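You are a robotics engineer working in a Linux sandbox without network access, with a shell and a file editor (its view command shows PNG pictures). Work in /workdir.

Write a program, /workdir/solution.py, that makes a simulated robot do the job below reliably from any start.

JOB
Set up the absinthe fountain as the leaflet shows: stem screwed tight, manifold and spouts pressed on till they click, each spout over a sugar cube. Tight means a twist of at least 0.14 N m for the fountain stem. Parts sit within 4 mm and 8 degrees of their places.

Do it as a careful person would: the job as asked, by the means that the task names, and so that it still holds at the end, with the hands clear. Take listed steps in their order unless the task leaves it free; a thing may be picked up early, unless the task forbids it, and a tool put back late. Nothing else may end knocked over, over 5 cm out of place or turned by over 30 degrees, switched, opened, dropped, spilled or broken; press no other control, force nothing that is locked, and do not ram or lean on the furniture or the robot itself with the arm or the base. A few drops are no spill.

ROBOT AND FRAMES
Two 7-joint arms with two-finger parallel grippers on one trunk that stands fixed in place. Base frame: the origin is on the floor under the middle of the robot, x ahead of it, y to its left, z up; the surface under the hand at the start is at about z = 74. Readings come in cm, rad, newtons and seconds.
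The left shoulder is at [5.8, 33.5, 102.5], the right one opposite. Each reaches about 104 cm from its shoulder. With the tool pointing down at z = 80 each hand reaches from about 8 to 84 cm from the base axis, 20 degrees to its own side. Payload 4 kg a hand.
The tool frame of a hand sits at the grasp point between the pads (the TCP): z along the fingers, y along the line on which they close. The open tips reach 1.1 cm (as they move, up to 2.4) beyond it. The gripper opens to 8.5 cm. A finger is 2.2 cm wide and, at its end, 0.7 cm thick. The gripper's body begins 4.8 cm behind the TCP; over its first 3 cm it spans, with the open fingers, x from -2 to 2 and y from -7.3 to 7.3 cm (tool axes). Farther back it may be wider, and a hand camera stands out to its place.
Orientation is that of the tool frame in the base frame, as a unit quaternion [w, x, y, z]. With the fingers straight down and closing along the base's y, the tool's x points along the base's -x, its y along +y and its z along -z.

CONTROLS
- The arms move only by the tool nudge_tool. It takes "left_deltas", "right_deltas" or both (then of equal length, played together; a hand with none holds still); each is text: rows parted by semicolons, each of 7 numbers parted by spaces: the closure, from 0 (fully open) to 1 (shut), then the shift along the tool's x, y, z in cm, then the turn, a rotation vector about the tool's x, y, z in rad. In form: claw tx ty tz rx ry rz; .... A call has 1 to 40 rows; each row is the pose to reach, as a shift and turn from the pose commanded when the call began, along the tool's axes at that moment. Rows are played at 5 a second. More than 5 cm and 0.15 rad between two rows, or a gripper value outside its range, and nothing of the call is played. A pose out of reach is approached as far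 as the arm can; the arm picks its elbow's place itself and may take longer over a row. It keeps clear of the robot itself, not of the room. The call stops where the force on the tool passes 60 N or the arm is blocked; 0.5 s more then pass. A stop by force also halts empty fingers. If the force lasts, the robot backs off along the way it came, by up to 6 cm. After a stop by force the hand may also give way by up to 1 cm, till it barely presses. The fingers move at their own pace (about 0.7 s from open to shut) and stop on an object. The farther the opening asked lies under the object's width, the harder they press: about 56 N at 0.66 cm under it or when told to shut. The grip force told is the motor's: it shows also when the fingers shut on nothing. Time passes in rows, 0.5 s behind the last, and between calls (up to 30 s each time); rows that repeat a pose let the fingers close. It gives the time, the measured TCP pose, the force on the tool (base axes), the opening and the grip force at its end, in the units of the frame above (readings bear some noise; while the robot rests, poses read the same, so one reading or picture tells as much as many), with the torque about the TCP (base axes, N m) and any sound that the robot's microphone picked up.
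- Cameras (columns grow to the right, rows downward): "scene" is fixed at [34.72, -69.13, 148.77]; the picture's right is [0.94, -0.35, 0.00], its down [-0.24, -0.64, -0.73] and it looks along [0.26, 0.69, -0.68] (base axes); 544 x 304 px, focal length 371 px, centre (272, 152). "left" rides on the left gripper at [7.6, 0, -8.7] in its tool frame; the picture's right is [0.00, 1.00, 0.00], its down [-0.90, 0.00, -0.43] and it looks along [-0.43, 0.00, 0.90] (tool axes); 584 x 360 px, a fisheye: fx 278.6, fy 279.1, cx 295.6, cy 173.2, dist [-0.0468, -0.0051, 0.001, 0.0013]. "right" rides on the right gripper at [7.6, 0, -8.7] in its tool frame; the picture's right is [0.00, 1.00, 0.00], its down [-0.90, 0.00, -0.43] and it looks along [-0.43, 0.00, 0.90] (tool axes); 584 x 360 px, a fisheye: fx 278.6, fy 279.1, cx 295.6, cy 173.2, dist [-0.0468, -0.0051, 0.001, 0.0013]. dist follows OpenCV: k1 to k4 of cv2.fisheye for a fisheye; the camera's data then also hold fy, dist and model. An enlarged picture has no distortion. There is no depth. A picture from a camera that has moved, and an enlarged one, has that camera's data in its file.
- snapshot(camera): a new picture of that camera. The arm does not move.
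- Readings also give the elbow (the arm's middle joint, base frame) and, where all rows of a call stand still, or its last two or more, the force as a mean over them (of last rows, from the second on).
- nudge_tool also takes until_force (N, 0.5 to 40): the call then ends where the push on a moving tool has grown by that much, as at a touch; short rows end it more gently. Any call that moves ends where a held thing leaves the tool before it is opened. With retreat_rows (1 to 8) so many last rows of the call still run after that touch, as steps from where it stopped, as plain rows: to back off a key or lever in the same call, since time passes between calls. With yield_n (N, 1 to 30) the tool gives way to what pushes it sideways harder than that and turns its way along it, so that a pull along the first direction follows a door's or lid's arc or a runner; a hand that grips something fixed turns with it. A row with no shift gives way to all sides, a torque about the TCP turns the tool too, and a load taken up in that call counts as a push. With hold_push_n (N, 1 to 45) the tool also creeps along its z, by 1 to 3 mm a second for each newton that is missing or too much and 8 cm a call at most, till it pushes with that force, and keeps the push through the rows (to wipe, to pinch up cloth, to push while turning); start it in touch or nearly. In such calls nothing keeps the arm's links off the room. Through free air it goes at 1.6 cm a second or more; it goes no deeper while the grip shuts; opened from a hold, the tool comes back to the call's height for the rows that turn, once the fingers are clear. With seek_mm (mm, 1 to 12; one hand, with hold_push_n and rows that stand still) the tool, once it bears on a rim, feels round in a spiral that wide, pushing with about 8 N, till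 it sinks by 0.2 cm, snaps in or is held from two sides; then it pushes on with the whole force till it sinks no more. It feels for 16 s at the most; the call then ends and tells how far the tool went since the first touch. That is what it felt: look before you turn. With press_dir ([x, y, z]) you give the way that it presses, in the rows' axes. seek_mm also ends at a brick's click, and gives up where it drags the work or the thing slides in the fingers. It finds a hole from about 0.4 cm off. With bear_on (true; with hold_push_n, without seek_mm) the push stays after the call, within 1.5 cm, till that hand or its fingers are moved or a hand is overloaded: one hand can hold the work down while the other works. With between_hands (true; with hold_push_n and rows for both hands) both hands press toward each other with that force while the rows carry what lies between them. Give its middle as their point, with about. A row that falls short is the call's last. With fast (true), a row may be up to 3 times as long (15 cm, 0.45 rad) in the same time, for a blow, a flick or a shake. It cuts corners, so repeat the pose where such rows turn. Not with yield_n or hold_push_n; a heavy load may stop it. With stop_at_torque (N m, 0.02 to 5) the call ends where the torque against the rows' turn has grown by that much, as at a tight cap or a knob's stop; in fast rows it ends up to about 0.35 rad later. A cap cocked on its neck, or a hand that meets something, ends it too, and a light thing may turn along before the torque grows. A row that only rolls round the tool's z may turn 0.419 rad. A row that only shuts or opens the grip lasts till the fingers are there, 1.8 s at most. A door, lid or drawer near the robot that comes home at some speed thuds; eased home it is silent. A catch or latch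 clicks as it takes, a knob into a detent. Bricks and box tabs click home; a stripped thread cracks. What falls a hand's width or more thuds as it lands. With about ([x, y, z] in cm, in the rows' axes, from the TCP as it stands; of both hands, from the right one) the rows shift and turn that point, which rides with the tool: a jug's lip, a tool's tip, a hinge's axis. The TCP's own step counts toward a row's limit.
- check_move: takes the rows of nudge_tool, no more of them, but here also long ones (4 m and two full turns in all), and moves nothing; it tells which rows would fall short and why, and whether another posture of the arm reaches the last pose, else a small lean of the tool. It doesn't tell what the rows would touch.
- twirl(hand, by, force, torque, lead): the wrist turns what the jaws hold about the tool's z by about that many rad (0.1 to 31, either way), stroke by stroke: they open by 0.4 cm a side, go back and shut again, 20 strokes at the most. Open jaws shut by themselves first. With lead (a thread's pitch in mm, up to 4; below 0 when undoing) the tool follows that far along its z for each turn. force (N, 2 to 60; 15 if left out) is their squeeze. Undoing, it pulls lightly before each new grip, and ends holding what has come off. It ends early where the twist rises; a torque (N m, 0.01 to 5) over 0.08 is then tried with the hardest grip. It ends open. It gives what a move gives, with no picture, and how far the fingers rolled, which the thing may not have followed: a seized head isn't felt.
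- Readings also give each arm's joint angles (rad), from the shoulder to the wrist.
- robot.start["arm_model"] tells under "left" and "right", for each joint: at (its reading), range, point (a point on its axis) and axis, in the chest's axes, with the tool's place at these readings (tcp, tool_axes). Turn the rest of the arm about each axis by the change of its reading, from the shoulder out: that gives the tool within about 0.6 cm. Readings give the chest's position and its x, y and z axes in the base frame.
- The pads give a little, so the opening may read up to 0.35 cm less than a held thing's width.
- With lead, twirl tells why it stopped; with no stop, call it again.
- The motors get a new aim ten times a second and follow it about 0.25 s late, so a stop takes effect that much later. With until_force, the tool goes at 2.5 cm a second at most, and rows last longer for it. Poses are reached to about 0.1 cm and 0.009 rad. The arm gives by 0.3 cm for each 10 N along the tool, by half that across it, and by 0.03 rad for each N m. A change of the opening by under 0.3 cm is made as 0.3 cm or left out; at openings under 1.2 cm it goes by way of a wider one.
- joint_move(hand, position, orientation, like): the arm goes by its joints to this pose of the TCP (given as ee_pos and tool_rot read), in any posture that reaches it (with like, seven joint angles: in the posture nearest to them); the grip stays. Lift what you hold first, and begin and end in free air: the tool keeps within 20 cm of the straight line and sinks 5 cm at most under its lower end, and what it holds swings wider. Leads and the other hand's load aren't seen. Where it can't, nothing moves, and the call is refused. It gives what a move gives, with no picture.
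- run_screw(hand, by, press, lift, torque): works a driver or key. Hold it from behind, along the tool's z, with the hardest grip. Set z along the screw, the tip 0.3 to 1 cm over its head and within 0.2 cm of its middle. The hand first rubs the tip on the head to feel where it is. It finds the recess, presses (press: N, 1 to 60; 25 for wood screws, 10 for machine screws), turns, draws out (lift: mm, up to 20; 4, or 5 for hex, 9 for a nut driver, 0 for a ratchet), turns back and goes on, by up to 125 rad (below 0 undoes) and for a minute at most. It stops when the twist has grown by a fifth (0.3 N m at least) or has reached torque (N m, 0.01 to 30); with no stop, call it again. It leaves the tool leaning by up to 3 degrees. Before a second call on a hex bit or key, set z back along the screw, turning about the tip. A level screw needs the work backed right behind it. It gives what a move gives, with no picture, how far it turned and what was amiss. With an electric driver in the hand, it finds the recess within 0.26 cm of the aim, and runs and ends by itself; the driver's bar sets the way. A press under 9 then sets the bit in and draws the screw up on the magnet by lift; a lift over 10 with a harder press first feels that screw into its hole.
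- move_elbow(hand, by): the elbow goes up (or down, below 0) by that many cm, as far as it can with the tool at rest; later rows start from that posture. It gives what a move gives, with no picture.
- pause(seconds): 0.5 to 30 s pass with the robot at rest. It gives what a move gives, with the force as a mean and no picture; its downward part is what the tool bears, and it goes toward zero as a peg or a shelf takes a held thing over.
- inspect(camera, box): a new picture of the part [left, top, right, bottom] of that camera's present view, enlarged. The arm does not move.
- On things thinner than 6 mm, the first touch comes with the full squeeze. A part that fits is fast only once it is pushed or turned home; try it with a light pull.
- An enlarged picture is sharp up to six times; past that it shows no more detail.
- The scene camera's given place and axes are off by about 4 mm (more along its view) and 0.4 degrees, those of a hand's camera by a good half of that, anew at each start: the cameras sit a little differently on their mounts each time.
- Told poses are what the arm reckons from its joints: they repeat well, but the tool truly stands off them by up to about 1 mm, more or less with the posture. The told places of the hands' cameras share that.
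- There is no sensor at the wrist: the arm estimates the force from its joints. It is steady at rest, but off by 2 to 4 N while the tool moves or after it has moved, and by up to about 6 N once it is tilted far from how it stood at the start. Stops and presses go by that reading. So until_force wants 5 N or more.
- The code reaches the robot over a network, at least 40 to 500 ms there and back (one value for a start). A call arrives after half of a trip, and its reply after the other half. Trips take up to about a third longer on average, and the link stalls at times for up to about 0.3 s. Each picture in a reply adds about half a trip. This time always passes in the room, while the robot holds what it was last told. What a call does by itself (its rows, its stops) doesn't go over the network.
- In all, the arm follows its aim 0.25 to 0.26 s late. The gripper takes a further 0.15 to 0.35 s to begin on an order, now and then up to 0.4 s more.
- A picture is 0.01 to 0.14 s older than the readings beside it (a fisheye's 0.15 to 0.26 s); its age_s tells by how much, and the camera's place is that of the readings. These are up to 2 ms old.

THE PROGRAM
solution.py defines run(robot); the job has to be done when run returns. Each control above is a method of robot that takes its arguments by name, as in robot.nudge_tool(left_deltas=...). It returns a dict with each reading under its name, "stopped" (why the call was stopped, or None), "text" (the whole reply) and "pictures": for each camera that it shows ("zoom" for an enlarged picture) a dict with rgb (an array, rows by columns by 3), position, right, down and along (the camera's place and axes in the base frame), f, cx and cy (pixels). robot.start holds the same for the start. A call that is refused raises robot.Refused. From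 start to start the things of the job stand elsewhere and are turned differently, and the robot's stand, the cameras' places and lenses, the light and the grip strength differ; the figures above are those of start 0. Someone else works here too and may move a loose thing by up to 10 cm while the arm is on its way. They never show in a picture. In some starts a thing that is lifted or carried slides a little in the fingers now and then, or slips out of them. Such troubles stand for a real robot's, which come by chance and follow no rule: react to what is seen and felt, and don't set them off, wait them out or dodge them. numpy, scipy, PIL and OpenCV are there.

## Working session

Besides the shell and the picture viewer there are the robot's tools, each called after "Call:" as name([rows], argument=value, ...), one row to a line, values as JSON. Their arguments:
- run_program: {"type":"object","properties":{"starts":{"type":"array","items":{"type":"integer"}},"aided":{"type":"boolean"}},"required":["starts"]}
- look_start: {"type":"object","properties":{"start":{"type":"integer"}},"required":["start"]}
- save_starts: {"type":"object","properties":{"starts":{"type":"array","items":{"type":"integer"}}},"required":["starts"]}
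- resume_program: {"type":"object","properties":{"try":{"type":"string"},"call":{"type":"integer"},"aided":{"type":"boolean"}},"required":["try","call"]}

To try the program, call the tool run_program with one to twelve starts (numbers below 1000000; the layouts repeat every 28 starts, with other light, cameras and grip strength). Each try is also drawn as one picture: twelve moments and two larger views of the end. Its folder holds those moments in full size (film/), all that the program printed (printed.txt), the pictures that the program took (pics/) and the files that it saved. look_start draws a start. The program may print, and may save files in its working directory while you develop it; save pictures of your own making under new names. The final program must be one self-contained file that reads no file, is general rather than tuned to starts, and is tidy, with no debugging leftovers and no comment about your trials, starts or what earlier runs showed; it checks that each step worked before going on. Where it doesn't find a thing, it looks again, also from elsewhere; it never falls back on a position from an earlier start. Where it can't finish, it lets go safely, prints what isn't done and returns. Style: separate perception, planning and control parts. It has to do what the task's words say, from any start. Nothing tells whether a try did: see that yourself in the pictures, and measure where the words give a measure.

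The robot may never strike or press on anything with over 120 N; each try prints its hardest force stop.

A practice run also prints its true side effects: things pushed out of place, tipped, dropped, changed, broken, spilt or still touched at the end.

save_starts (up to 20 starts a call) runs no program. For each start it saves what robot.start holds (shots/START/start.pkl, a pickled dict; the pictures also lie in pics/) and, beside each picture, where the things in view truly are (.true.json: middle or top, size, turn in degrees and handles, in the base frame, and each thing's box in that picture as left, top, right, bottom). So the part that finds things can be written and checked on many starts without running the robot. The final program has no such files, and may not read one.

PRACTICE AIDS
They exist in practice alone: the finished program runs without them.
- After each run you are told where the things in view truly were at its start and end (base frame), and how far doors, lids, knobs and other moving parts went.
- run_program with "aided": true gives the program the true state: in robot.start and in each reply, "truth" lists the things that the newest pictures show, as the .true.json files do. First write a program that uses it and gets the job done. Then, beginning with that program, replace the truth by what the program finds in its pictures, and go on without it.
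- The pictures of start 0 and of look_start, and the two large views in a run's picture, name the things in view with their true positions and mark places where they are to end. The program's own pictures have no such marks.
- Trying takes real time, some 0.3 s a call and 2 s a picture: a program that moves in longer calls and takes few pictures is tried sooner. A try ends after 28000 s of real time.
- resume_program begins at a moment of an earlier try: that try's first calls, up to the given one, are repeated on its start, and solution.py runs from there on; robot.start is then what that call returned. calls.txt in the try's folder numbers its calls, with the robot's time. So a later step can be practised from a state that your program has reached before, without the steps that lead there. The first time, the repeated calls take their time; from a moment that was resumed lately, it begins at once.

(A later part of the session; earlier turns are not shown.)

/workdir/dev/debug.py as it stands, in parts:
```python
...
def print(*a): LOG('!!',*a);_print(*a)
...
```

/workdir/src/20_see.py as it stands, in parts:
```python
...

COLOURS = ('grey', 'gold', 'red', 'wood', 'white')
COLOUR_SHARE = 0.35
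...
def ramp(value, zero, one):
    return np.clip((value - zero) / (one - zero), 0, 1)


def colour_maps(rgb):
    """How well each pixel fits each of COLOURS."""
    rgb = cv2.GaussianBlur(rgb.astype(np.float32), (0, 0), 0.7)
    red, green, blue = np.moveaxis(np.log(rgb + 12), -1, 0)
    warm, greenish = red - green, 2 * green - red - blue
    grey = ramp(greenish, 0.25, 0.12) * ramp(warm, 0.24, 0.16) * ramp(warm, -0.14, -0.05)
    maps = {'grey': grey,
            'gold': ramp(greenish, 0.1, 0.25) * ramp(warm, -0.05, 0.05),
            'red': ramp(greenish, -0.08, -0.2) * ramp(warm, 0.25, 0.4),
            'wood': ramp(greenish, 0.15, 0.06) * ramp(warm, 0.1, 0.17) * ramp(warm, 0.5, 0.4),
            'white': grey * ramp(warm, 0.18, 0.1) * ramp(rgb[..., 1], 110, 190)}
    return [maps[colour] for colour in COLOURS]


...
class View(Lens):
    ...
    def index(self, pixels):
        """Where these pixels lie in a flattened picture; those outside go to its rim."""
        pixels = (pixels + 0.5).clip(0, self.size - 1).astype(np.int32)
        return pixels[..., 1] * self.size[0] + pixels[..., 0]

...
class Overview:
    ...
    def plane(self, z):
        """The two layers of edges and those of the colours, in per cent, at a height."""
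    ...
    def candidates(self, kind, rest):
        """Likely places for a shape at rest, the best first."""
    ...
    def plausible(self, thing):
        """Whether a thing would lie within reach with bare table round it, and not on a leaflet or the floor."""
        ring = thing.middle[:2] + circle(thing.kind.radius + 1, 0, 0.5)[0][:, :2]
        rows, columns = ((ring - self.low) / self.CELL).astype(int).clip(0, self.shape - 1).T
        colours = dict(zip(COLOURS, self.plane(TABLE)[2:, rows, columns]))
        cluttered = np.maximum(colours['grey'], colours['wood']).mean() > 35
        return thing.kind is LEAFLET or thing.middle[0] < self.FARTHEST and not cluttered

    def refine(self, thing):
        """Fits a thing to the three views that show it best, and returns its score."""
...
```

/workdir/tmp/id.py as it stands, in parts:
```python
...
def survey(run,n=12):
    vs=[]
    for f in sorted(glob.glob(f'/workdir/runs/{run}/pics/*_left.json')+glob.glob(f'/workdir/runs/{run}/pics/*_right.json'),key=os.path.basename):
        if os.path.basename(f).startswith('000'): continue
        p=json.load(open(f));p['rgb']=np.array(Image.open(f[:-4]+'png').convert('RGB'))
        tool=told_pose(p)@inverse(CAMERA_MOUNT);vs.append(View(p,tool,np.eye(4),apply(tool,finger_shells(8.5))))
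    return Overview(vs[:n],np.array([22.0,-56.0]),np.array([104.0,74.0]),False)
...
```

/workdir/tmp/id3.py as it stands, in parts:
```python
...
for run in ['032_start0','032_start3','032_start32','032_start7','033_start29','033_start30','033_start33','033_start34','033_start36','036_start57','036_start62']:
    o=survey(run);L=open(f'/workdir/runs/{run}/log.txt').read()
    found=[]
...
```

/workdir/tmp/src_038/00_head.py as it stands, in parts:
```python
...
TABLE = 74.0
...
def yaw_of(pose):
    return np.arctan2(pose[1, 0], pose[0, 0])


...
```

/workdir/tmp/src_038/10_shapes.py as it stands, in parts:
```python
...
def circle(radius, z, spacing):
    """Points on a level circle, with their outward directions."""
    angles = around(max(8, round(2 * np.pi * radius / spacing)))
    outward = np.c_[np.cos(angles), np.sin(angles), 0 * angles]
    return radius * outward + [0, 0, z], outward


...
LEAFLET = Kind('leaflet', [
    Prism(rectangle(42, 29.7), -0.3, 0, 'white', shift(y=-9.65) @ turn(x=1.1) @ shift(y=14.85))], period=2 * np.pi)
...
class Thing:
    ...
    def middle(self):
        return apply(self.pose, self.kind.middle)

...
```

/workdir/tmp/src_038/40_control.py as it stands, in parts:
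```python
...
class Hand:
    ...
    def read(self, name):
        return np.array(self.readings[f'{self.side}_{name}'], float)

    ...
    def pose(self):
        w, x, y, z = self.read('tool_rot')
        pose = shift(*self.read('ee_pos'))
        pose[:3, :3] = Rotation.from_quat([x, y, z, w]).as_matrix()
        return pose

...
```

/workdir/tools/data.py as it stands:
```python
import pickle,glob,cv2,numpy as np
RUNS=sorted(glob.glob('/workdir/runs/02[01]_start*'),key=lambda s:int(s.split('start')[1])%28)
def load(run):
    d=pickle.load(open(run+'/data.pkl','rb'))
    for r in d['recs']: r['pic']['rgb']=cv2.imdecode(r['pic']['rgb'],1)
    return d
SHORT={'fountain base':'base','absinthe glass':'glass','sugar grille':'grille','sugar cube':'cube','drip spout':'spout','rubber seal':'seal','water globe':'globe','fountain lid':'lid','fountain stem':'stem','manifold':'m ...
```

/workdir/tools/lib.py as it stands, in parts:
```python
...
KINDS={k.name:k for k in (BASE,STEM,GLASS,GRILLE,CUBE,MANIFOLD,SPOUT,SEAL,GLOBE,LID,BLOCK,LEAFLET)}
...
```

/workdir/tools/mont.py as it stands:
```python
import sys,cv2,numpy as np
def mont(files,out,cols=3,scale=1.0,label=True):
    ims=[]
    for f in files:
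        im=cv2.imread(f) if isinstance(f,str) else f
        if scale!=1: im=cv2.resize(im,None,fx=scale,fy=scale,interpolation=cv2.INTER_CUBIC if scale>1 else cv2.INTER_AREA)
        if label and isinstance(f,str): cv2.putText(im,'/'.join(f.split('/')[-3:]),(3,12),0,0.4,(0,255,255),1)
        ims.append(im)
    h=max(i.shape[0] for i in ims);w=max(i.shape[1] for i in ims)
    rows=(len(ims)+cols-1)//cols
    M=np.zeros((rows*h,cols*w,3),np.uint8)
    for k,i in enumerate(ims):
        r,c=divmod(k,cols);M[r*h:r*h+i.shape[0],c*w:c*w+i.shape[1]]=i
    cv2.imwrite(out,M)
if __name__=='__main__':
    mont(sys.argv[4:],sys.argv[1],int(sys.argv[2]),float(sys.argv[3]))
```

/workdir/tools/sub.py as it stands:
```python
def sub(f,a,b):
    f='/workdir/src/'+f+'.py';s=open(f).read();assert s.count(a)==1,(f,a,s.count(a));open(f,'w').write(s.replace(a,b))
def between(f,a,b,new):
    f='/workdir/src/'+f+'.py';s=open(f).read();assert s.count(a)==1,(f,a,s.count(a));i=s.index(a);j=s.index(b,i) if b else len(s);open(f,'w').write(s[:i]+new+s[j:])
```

```bash
cd /workdir; ls runs | tail -30; cat tmp/id2.py; cat tools/lib.py; cat dev/debug.py
```

```text
032_start0
032_start3
032_start32
032_start7
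033_start29
033_start3
033_start30
033_start33
033_start34
033_start36
034_start57
034_start62
035_start57
035_start62
036_start57
036_start62
037_start36
037_start37
037_start38
037_start39
037_start40
037_start41
039_start56
039_start57
039_start58
039_start59
039_start60
039_start61
039_start62
039_start63
exec(open('/workdir/tmp/id.py').read().split("if __name__")[0])
def load(run,a,b,upset=True,covers=None):
    vs=[]
    for f in sorted(glob.glob(f'/workdir/runs/{run}/pics/*_left.json')+glob.glob(f'/workdir/runs/{run}/pics/*_right.json'),key=os.path.basename):
        if not a<=int(os.path.basename(f)[:3])<=b: continue
        p=json.load(open(f));p['rgb']=np.array(Image.open(f[:-4]+'png').convert('RGB'))
        tool=told_pose(p)@inverse(CAMERA_MOUNT);c=list(apply(tool,finger_shells(8.5)))+(covers or [])
        vs.append(View(p,tool,np.eye(4),c))
    return Overview(vs,np.array([22.0,-56.0]),np.array([104.0,74.0]),upset)
if __name__=='__main__':
    o=survey('036_start57');things=[]
    for kinds in ([LEAFLET],[BASE],[BLOCK],STOCK):
        w={k:c-sum(t.kind is k for t in things) for k,c in STOCK.items() if k in kinds};w={k:c for k,c in w.items() if c}
        things+=o.identify(w,things)
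    pickle.dump([(t.kind.name,t.pose) for t in things],open('/workdir/tmp/t57.pkl','wb'))
    known=[t for t in things if t.kind is not MANIFOLD and not(t.kind is GLASS and t.middle[0]<0)]
    for a,b in((279,310),(314,338)):
        o=load('036_start57',a,b)
        for k in(MANIFOLD,GLASS):
            t0=time.time();r=o.options(k,13,known)
            print(a,k.name,f'{time.time()-t0:.0f}s',[(round(s,2),t.middle.round(0)[:2].tolist(),round(np.degrees(tilt_of(t.pose)))) for s,t in sorted(r,key=lambda e:-e[0])[:8]])
        for k,pos,rs in((MANIFOLD,(36,-20),range(1,5)),(GLASS,(39.8,4.1),[1])):
            for i in rs:
                C=[t for t in o.candidates(k,k.rests[i]) if o.plausible(t) and not any(t.meets(u) for u in known)];j=[n for n,t in enumerate(C) if np.linalg.norm(t.middle[:2]-pos)<2.5]
                print('   ',k.name,i,j[:2],[round(o.refine(C[n]),2) for n in j[:2]])
    mont([f'/workdir/runs/036_start57/pics/{n}.png' for n in('302_right','308_right','310_right','288_left','334_right','338_right')],'/workdir/tmp/m.png',3,1,False)
import sys,time;sys.path[:0]=['/workdir/tools']
from data import *
from mont import mont
for _f in ('00_head','10_shapes','20_see','30_plan','35_grasps'): exec(compile(open(f'/workdir/src/{_f}.py').read(),f'/workdir/src/{_f}.py','exec'))
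np.set_printoptions(precision=2,suppress=True,linewidth=200)
KINDS={k.name:k for k in (BASE,STEM,GLASS,GRILLE,CUBE,MANIFOLD,SPOUT,SEAL,GLOBE,LID,BLOCK,LEAFLET)}
def true_pose(t):
    k=KINDS[SHORT[t['name']]];z=76 if k is CUBE else TABLE
    return k,shift(*t['centre'][:2],z)@turn(z=np.radians(t['yaw']))@k.rests[0]
def view_of(r,err=np.eye(4)): return View(r['pic'],r['tool'],err,apply(r['tool'],finger_shells(r['gap'])))
def draw(view,kind,pose,im=None,scale=1,col=(0,0,255)):
    if im is None:
        im=view.rgb[:,:,::-1].copy();im[~view.valid]//=2
        if scale!=1: im=cv2.resize(im,None,fx=scale,fy=scale,interpolation=cv2.INTER_CUBIC)
    P,T,W=kind.edges(pose,view.eye)
    for u,w in zip((view.project(P)+0.5)*scale-0.5,W): cv2.circle(im,(int(u[0]*16),int(u[1]*16)),14,col if w>0.6 else (255,128,0),-1,cv2.LINE_AA,4)
    return im
def doubt_of(k,s=0.35,a=0.08): return [s,s,0,0,0,a if k.period or abs(k.rests[0][2,2])<0.9 else 0]
def fits(name):
    for o in pickle.load(open('/workdir/tmp/fits.pkl','rb')):
        if o['kind']==name:
            o['r']['pic']['rgb']=cv2.imdecode(o['r']['pic']['rgb'],1);o['v']=view_of(o['r'],o['E']);yield o
def recs(run):
    R=pickle.load(open(glob.glob(f'/workdir/runs/{run}*')[-1]+'/rec.pkl','rb'))
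    for r in R:
        v=View.__new__(View);v.__dict__.update(r['view']);v.rgb=cv2.imdecode(v.rgb,1);v.valid=cv2.imdecode(v.valid,0)>0;r['v']=v
    return R
def remask(v,gap):
    pic=dict(f=v.focal[0],cx=v.centre[0],cy=v.centre[1],rgb=v.rgb,right=v.pose[:3,0],down=v.pose[:3,1],along=v.pose[:3,2],position=v.pose[:3,3])
    return View(pic,v.tool,np.eye(4),apply(v.tool,finger_shells(gap)))

# ---- dev only: logging
import time as _time, pickle as _pickle, traceback as _tb, sys as _sys
np.set_printoptions(precision=2,suppress=True,linewidth=200)
def LOG(*a):
    with open('log.txt','a') as f: f.write(' '.join(map(str,a))+'\n')
_print=print
def print(*a): LOG('!!',*a);_print(*a)
_call=Hand.call
_N=[0];_TRUTH=[[]];_REC=[]
_f=lambda v,n=2:' '.join(f'{x:.{n}f}' for x in v)
def _logged(s,control,**kw):
    _N[0]+=1;got=[]
    class R:
        Refused=s.robot.Refused
        def __getattr__(_,n):
            def g(**k): r=getattr(real,n)(**k);got.append(r);return r
            return g
    real=s.robot;s.robot=R()
    try: return _call(s,control,**kw)
    except Trouble as e:
        LOG('#'+str(_N[0]),s.side[0],control,'TROUBLE',e);raise
    finally:
        s.robot=real
        if got:
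            r=got[0]
            if control in('snapshot','inspect'):
                _TRUTH[0]=r.get('truth') or []
                if r.get('heard'): LOG(f"#{_N[0]} {control} heard: {r['heard']}")
            else:
                extra=[l for l in r['text'].split('\n') if not l.startswith(('t:','left_','right_','chest','left joints','right joints'))]
                extra=[l.replace("the force on the tool changed by as much as was asked; the commanded pose now lies on the row's line, as far along as the tool got","UNTIL")[:330] for l in extra]
                o=' '.join(f'{k}={v}' for k,v in kw.items() if k not in('hand','position','orientation','like') and 'deltas' not in k)
                LOG(f"#{_N[0]} {r.get('t')} {s.side[0]} {control[:5]} {o} p={_f(s.pose[:3,3])} F={_f(s.force,1)} g={s.gap}/{s.read('gripper_force')} {' | '.join(extra)}")
Hand.call=_logged
_LONG={'base':'fountain base','glass':'absinthe glass','grille':'sugar grille','cube':'sugar cube','spout':'drip spout','seal':'rubber seal','globe':'water globe','lid':'fountain lid','stem':'fountain stem','manifold':'manifold'}
_BOX={'base':(0,0,1.5),'glass':(0,0,4.4),'grille':(0,0,.85),'cube':(0,0,.8),'spout':(3.125,0,.475),'seal':(0,0,1.5),'globe':(0,0,5.5),'lid':(0,0,2.05),'stem':(0,0,6.2),'manifold':(0,0,2.5)}
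def _vs(kind,pose):
    c=apply(pose,_BOX[kind.name]);ts=[t for t in _TRUTH[0] if t['name']==_LONG[kind.name]]
    o=f'c={_f(c)} tilt={np.degrees(tilt_of(pose)):.1f} yaw={np.degrees(yaw_of(pose)):.1f}'
    if ts:
        t=min(ts,key=lambda t:np.linalg.norm(c-t['centre']));o+=f" | TRUE d={_f(c-t['centre'])} tilt={t['tilt']} yaw={t['yaw']} z={t['foot_top_z']}"
    return o
def _note(kind,pose,P,s,v,doubt,pivot,who,extra=''):
    LOG(f"#{_N[0]}    {who[1]}/{who[0]} {kind.name} s={s:.2f} (was {judge(kind,pose,[v])[0]:.2f}{extra}) moved {_f(apply(P,kind.middle)-apply(pose,kind.middle))} {np.degrees(np.linalg.norm(rotation_vector(P@inverse(pose)))):.1f}deg",_vs(kind,P))
    im=v.rgb[:,:,::-1].copy();im[~v.valid]//=2
    for u in v.project(kind.edges(P,v.eye)[0]): cv2.circle(im,(int(u[0]*16),int(u[1]*16)),14,(0,0,255),-1,cv2.LINE_AA,4)
    cv2.putText(im,f'{_N[0]} {who[1]} {s:.2f}',(4,24),0,0.8,(0,255,255),2);cv2.imwrite(f'v{_N[0]:04d}.jpg',im)
    _REC.append(dict(n=_N[0],who=who,kind=kind.name,pose=pose,P=P,s=s,doubt=doubt,pivot=pivot,truth=[t for t in _TRUTH[0] if t['name']==_LONG[kind.name]],
        view={k:(cv2.imencode('.png',np.uint8(x))[1] if k in('rgb','valid') else x) for k,x in v.__dict__.items() if k not in('edges','colours')}))
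_fit=fit;_LAST=[]
def fit(kind,pose,views,doubt,pivot=None):
    P,s=_fit(kind,pose,views,doubt,pivot);_LAST.append(s)
    who=[_sys._getframe(k).f_code.co_name for k in(1,2)]
    if who[0].startswith('sight'): _note(kind,pose,P,s,views[0],doubt,pivot,who)
    return P,s
_fs=fit_sparingly
def fit_sparingly(kind,pose,views,doubts,pivot,*m):
    _LAST.clear();P,s=_fs(kind,pose,views,doubts,pivot,*m)
    _note(kind,pose,P,s,views[0],doubts,pivot,[_sys._getframe(k).f_code.co_name for k in(1,2)],' '+'/'.join(f'{x:.2f}' for x in _LAST))
    return P,s
_pt=plan_transfer
def plan_transfer(arms,thing,*a,**k):
    T=_pt(arms,thing,*a,**k);nm=lambda st:'LR'[int(st.arm.shoulder[1]<0)]+f'{st.cost:.1f} w{st.grasp.width} tilt {180-np.degrees(tilt_of(st.tool)):.0f}'
    LOG('== plan',thing.kind.name,_f(thing.middle,1),nm(T.pick),'meet' if T.meeting else '>',nm(T.place),'final' if T.final else 'relay',_f(T.place.pose[:3,3],1));return T
_id=Overview.identify
def _identify(s,wanted,known):
    r=_id(s,wanted,known)
    if wanted: LOG('== found',len(r),'of',sum(wanted.values()),[(t.kind.name,_f(t.middle,1),round(np.degrees(tilt_of(t.pose)))) for t in r])
    return r
Overview.identify=_identify
_run=run
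def run(robot):
    t=_time.time()
    try: _run(robot)
    except Exception: LOG(_tb.format_exc());_print(_tb.format_exc()[-600:])
    LOG('== real',round(_time.time()-t),'calls',_N[0]);_pickle.dump(_REC,open('rec.pkl','wb'))
```

```bash
cd /workdir; cat tmp/id.py; ls runs/039_start60/pics | sed -n '1,400p' | grep -E '^2[0-2][0-9]' | grep png | tr '\n' ' '; grep -nE '!!|== found|slipped|heard' runs/039_start60/log.txt | cut -c1-260 | head -40; cat tools/mont.py
```

```text
exec(open('/workdir/tools/lib.py').read())
import json,re,os
from PIL import Image
STOCK = {LEAFLET: 1, BASE: 1, BLOCK: 1, SEAL: 1, SPOUT: 2, GLOBE: 1, GLASS: 2, STEM: 1, MANIFOLD: 1, GRILLE: 2, LID: 1, CUBE: 2}
def survey(run,n=12):
    vs=[]
    for f in sorted(glob.glob(f'/workdir/runs/{run}/pics/*_left.json')+glob.glob(f'/workdir/runs/{run}/pics/*_right.json'),key=os.path.basename):
        if os.path.basename(f).startswith('000'): continue
        p=json.load(open(f));p['rgb']=np.array(Image.open(f[:-4]+'png').convert('RGB'))
        tool=told_pose(p)@inverse(CAMERA_MOUNT);vs.append(View(p,tool,np.eye(4),apply(tool,finger_shells(8.5))))
    return Overview(vs[:n],np.array([22.0,-56.0]),np.array([104.0,74.0]),False)
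if __name__=='__main__':
  for run in sys.argv[1:]:
    t0=time.time();o=survey(run);things=[];S=[]
    oo=Overview.options
    def rec(s,*a): r=oo(s,*a);S.extend(r);return r
    Overview.options=rec
    for kinds in ([LEAFLET],[BASE],[BLOCK],STOCK):
        w={k:c-sum(t.kind is k for t in things) for k,c in STOCK.items() if k in kinds};w={k:c for k,c in w.items() if c}
        things+=o.identify(w,things)
    Overview.options=oo
    sc={id(t):s for s,t in S}
    print(run,len(things),f'{time.time()-t0:.0f}s',' '.join(f"{t.kind.name[:5]}{sc[id(t)]:.2f}"+''.join(f'/{u.kind.name[:3]}{s:.2f}' for s,u in sorted([(s,u) for s,u in S if u is not t and u.kind is not t.kind and u.meets(t) and s>sc[id(t)]-0.12],key=lambda e:-e[0])[:1]) for t in things).replace('0.','.'))
    if run.endswith('36'): print([(t.kind.name,t.middle.round(0).tolist()[:2]) for t in things if t.kind in(GLASS,GLOBE)])
201_zoom.png 203_zoom.png 210_left.png 212_left.png 215_left.png 217_left.png 219_left.png 221_left.png 223_left.png 225_left.png 227_left.png 229_left.png 20:== found 1 of 1 [('leaflet', '90.1 0.3 87.2', 0)]
21:== found 1 of 1 [('base', '46.7 2.3 75.3', 0)]
22:== found 1 of 1 [('block', '77.5 -20.7 75.0', 0)]
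23:== found 13 of 13 [('seal', '50.6 -25.3 75.5', 0), ('spout', '67.2 -12.0 74.8', 90), ('spout', '71.5 -36.9 74.8', 90), ('globe', '52.3 -44.8 79.4', 0), ('glass', '61.4 39.6 78.3', 0), ('glass', '75.6 1.7 78.3', 0), ('stem', '73.5 9.4 75.6', 92), ('manifold'
115:!! Setback: the glass is not where it was.
122:== found 1 of 1 [('glass', '56.5 42.1 78.3', 0)]
154:#175 l joint_move TROUBLE the grille slipped out of the left hand
156:!! Setback: the grille slipped out of the left hand.
164:== found 0 of 1 []
169:== found 0 of 1 []
186:== found 0 of 1 []
201:== found 1 of 1 [('grille', '23.1 -53.3 74.8', 0)]
213:#262 l joint_move TROUBLE the grille slipped out of the left hand
215:!! Setback: the grille slipped out of the left hand.
223:== found 1 of 1 [('grille', '67.0 22.1 74.8', 0)]
250:!! Setback: the grille lies otherwise than it seemed.
258:!! Setback: the grille is not where it was.
265:== found 0 of 1 []
270:== found 0 of 1 []
288:== found 0 of 1 []
303:== found 0 of 1 []
321:== found 0 of 1 []
336:== found 0 of 1 []
337:!! Setback: a grille had to be looked for again.
357:== found 8 of 9 [('seal', '50.7 -25.2 75.5', 0), ('spout', '67.3 -11.8 74.8', 90), ('spout', '71.5 -36.9 74.8', 90), ('globe', '52.4 -45.0 79.4', 0), ('manifold', '48.0 -17.0 76.5', 0), ('lid', '58.7 -32.8 76.0', 0), ('cube', '78.6 -18.9 76.8', 0), ('cube'
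372:== found 0 of 1 []
390:== found 0 of 1 []
405:== found 0 of 1 []
406:!! Setback: a grille had to be looked for again.
426:== found 0 of 1 []
441:== found 0 of 1 []
442:!! Setback: a grille had to be looked for again.
462:== found 0 of 1 []
477:== found 0 of 1 []
478:!! Setback: a grille had to be looked for again.
498:== found 0 of 1 []
513:== found 0 of 1 []
514:!! Setback: a grille had to be looked for again.
534:== found 8 of 9 [('seal', '50.7 -25.2 75.5', 0), ('spout', '67.3 -11.9 74.8', 90), ('spout', '71.5 -36.9 74.8', 90), ('globe', '52.4 -45.0 79.4', 0), ('manifold', '48.2 -17.0 76.5', 0), ('lid', '58.6 -32.6 76.0', 0), ('cube', '78.6 -22.7 76.8', 0), ('cube'
549:== found 1 of 1 [('grille', '23.5 -50.2 74.9', 180)]
import sys,cv2,numpy as np
def mont(files,out,cols=3,scale=1.0,label=True):
    ims=[]
    for f in files:
        im=cv2.imread(f) if isinstance(f,str) else f
        if scale!=1: im=cv2.resize(im,None,fx=scale,fy=scale,interpolation=cv2.INTER_CUBIC if scale>1 else cv2.INTER_AREA)
        if label and isinstance(f,str): cv2.putText(im,'/'.join(f.split('/')[-3:]),(3,12),0,0.4,(0,255,255),1)
        ims.append(im)
    h=max(i.shape[0] for i in ims);w=max(i.shape[1] for i in ims)
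    rows=(len(ims)+cols-1)//cols
    M=np.zeros((rows*h,cols*w,3),np.uint8)
    for k,i in enumerate(ims):
        r,c=divmod(k,cols);M[r*h:r*h+i.shape[0],c*w:c*w+i.shape[1]]=i
    cv2.imwrite(out,M)
if __name__=='__main__':
    mont(sys.argv[4:],sys.argv[1],int(sys.argv[2]),float(sys.argv[3]))
```

```bash
cd /workdir; python3 tools/mont.py tmp/m.png 2 1.3 runs/039_start60/pics/{210,215,219,225}_left.png
```

```text
(no output)
```

View /workdir/tmp/m.png

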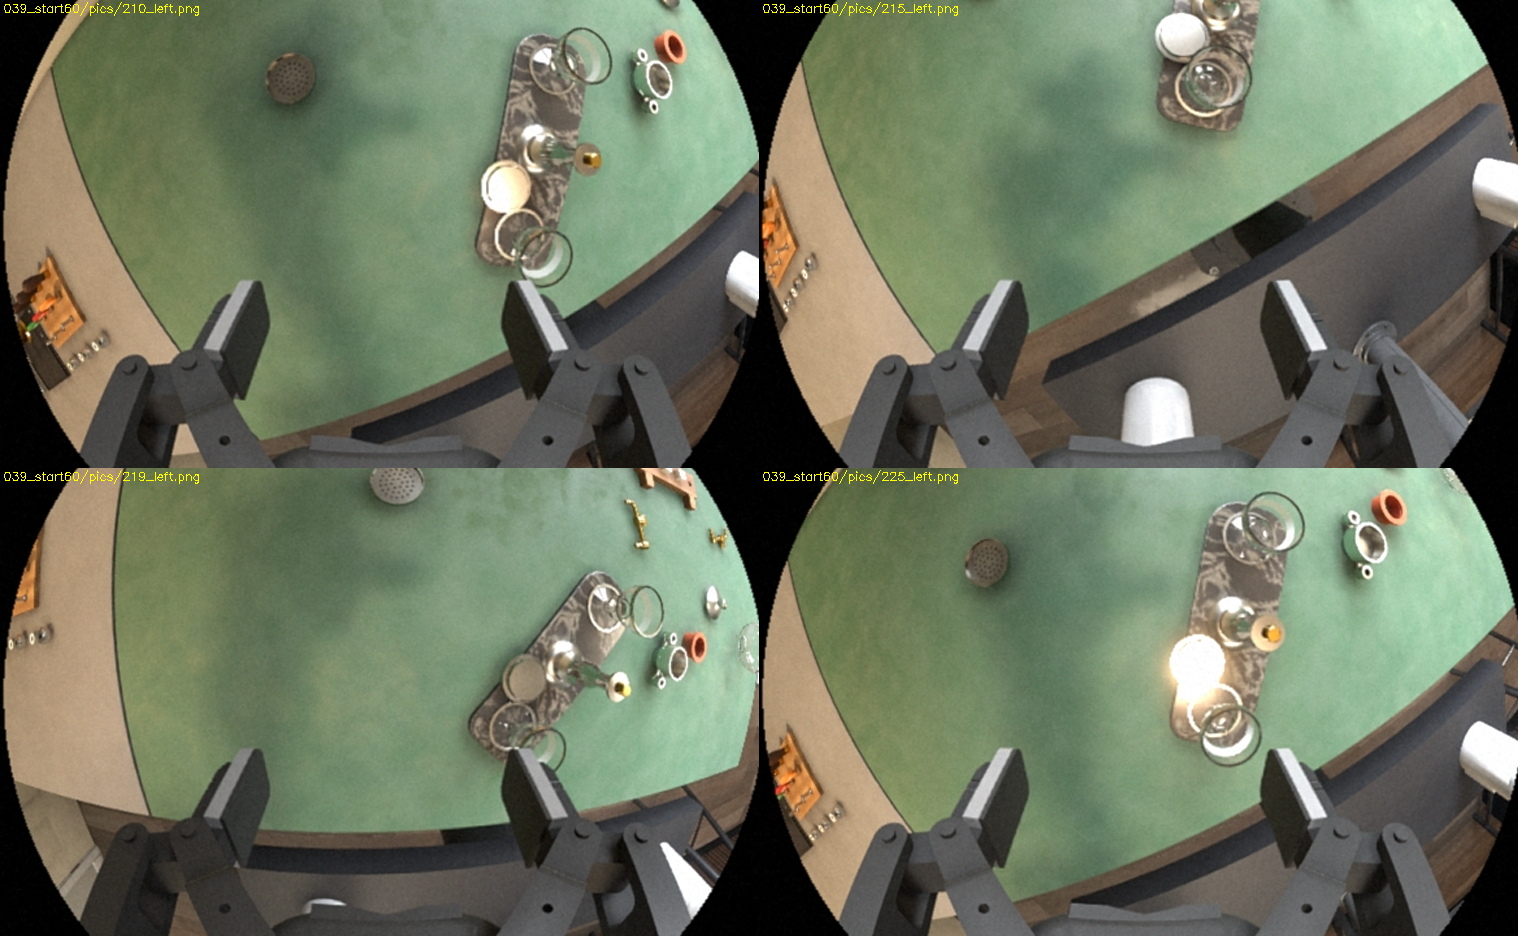

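```bash
cd /workdir; cat tools/sub.py; cp -r src tmp/src_039; cat > tmp/e1.py <<'EOF'
exec(open('/workdir/tools/sub.py').read())
f='src/20_see.py'
between(f,'    def plausible(self, thing):','    def refine(self, thing):','''    def plausible(self, thing):
        """Whether a thing would lie within reach with bare table round it, and not on a leaflet or the floor."""
        ring = thing.middle[:2] + circle(thing.kind.radius + 1, 0, 0.5)[0][:, :2]
        rows, columns = ((ring - self.low) / self.CELL).astype(int).clip(0, self.shape - 1).T
        colours = dict(zip(COLOURS, self.plane(TABLE)[2:, rows, columns]))
        cluttered = np.maximum(colours['grey'], colours['wood']).mean() > 35
        return thing.kind is LEAFLET or self.NEAREST < thing.middle[0] < self.FARTHEST and not cluttered

''')
EOF
echo
```

```text
def sub(f,a,b):
    f='/workdir/src/'+f+'.py';s=open(f).read();assert s.count(a)==1,(f,a,s.count(a));open(f,'w').write(s.replace(a,b))
def between(f,a,b,new):
    f='/workdir/src/'+f+'.py';s=open(f).read();assert s.count(a)==1,(f,a,s.count(a));i=s.index(a);j=s.index(b,i) if b else len(s);open(f,'w').write(s[:i]+new+s[j:])
```

```bash
cd /workdir; cat > tmp/lf.py <<'EOF'
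exec(open('/workdir/tmp/id.py').read().split("if __name__")[0])
for run in sys.argv[1:]:
    t0=time.time();o=survey(run)
    C=list(itertools.islice(o.candidates(LEAFLET,LEAFLET.rests[0]),8))
    print(run,f'{time.time()-t0:.0f}s',[(t.middle[:2].round(0).tolist(),round(np.degrees(yaw_of(t.pose))),round(o.refine(t),2)) for t in C],f'{time.time()-t0:.0f}s')
EOF
python3 tmp/lf.py 037_start40 037_start41 039_start56 039_start60; python3 tools/mont.py tmp/m.png 3 0.9 runs/037_start40/pics/000_scene.png $(ls runs/037_start40/pics/0[0-3]?_{left,right}.png | sort -t/ -k4 | grep -v 000_ | head -12 | sed -n '3p;4p;5p;9p;10p')
```

```text
037_start40 4s [([61.0, -49.0], 0, np.float64(0.45)), ([46.0, 59.0], -180, np.float64(0.41)), ([65.0, -49.0], 0, np.float64(0.47)), ([64.0, -49.0], 0, np.float64(0.45)), ([69.0, -49.0], 0, np.float64(0.53)), ([73.0, -49.0], 0, np.float64(0.55)), ([84.0, 6.0], -91, np.float64(0.69)), ([58.0, -49.0], 0, np.float64(0.44))] 6s
037_start41 4s [([85.0, 15.0], -91, np.float64(0.69)), ([61.0, -53.0], -180, np.float64(0.61)), ([74.0, -39.0], 0, np.float64(0.4)), ([60.0, -39.0], 0, np.float64(0.36)), ([58.0, -53.0], -180, np.float64(0.55)), ([44.0, -38.0], 0, np.float64(0.3)), ([71.0, -53.0], -180, np.float64(0.7)), ([64.0, -53.0], -180, np.float64(0.65))] 6s
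039_start56 4s [([92.0, 18.0], -91, np.float64(0.81)), ([65.0, -53.0], -180, np.float64(0.58)), ([67.0, -53.0], -180, np.float64(0.62)), ([79.0, 25.0], 89, np.float64(0.18)), ([69.0, -53.0], -180, np.float64(0.64)), ([71.0, -39.0], 0, np.float64(0.38)), ([71.0, -39.0], 0, np.float64(0.37)), ([67.0, -39.0], 0, np.float64(0.33))] 5s
039_start60 8s [([90.0, 0.0], -91, np.float64(0.68)), ([48.0, 67.0], 0, np.float64(0.4)), ([46.0, 67.0], 0, np.float64(0.47)), ([49.0, 54.0], -180, np.float64(0.38)), ([49.0, 54.0], -180, np.float64(0.38)), ([53.0, 67.0], 0, np.float64(0.48)), ([56.0, 67.0], 0, np.float64(0.49)), ([58.0, 67.0], 0, np.float64(0.43))] 10s
```

View /workdir/tmp/m.png

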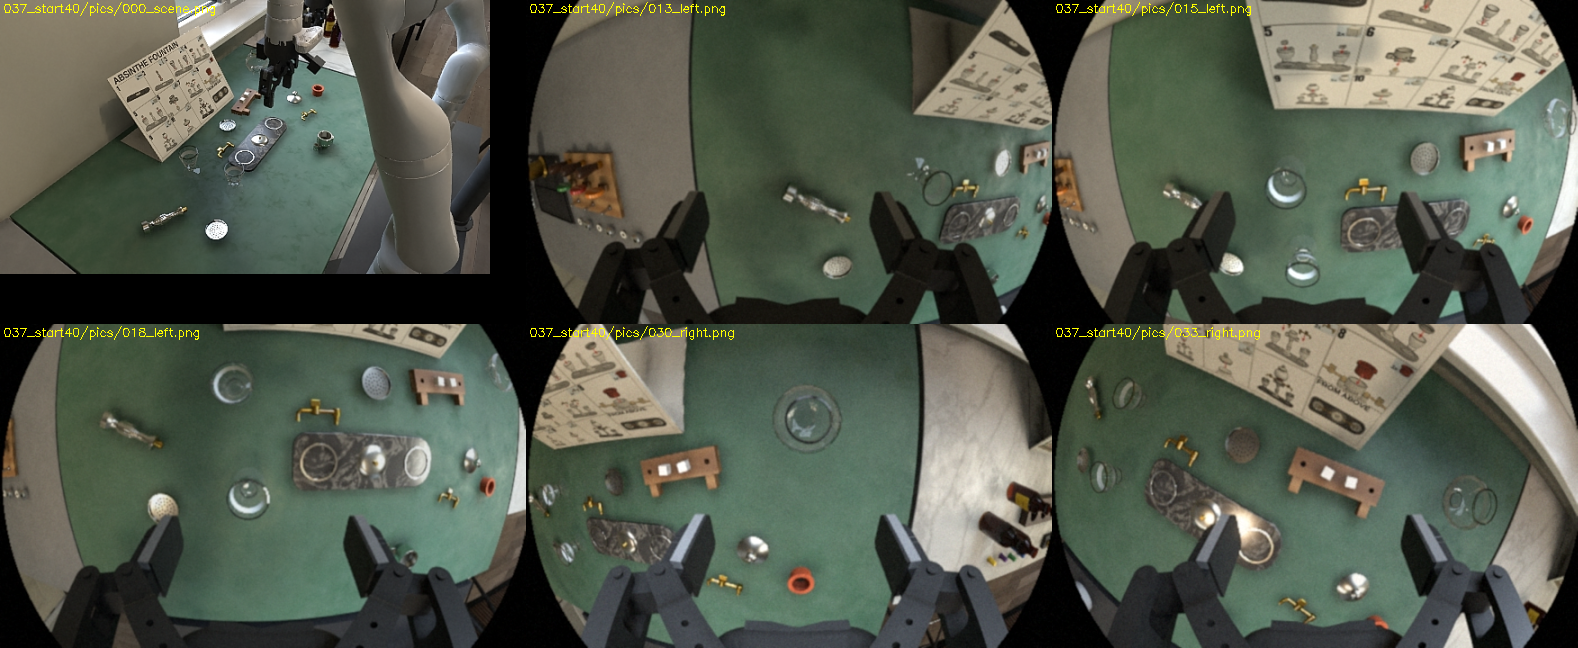

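```bash
cd /workdir; cat > tmp/e1.py <<'EOF'
exec(open('/workdir/tools/sub.py').read())
f='20_see'
sub(f,"COLOURS = ('grey', 'gold', 'red', 'wood', 'white')","COLOURS = ('grey', 'gold', 'red', 'wood', 'white', 'green')")
sub(f,"""ramp(rgb[..., 1], 110, 190)}""","""ramp(rgb[..., 1], 110, 190),
            'green': ramp(greenish, 0.1, 0.2) * ramp(warm, -0.04, -0.12)}""")
between(f,'    def plausible(self, thing):','    def refine(self, thing):','''    def plausible(self, thing):
        """Whether a thing would lie within reach with bare table round it, or be a leaflet that faces the robot."""
        if thing.kind is LEAFLET:
            return thing.pose[0, 1] > 0.7
        ring = thing.middle[:2] + circle(thing.kind.radius + 1, 0, 0.5)[0][:, :2]
        rows, columns = ((ring - self.low) / self.CELL).astype(int).clip(0, self.shape - 1).T
        return thing.middle[0] < self.FARTHEST and self.plane(TABLE)[2 + COLOURS.index('green'), rows, columns].mean() > 40

''')
EOF
python3 tmp/e1.py; cat > tmp/gr.py <<'EOF'
exec(open('/workdir/tmp/id.py').read().split("if __name__")[0])
ims=[]
for run in sys.argv[1:]:
    o=survey(run);G=o.plane(TABLE)[2+COLOURS.index('green')]
    L=[l for l in open(f'/workdir/runs/{run}/log.txt') if l.startswith('== found')][1:4]
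    T=[e for l in L for e in eval(l[l.index('['):])]
    out=[]
    for n,p,_ in T:
        c=np.array(p.split(),float);ring=c[:2]+circle(KINDS[n].radius+1,0,.5)[0][:,:2]
        r,cc=((ring-o.low)/o.CELL).astype(int).clip(0,o.shape-1).T;out.append((int(G[r,cc].mean()),n))
    print(run,sorted(out)[:4]);ims.append(cv2.cvtColor(np.uint8(G[::-1,::-1]*2.5),cv2.COLOR_GRAY2BGR))
mont(ims,'/workdir/tmp/m.png',4,0.6)
EOF
python3 tmp/gr.py 037_start{36,37,38,39,40,41} 039_start{56,57,58,59,60,61}
```

```text
037_start36 [(0, 'cube'), (0, 'cube'), (82, 'glass'), (83, 'grille')]
037_start37 [(0, 'cube'), (0, 'cube'), (73, 'grille'), (87, 'seal')]
037_start38 [(0, 'cube'), (0, 'cube'), (85, 'spout'), (87, 'seal')]
037_start39 [(0, 'cube'), (2, 'cube'), (76, 'glass'), (77, 'manifold')]
037_start40 [(0, 'cube'), (0, 'cube'), (73, 'spout'), (81, 'block')]
037_start41 [(0, 'cube'), (0, 'cube'), (83, 'base'), (85, 'seal')]
039_start56 [(2, 'cube'), (3, 'cube'), (74, 'seal'), (78, 'grille')]
039_start57 [(0, 'cube'), (0, 'cube'), (75, 'grille'), (81, 'glass')]
039_start58 [(0, 'cube'), (0, 'cube'), (42, 'glass'), (63, 'spout')]
039_start59 [(0, 'cube'), (0, 'cube'), (60, 'grille'), (80, 'grille')]
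039_start60 [(0, 'cube'), (0, 'cube'), (62, 'glass'), (64, 'grille')]
039_start61 [(0, 'cube'), (0, 'cube'), (66, 'grille'), (74, 'base')]
```

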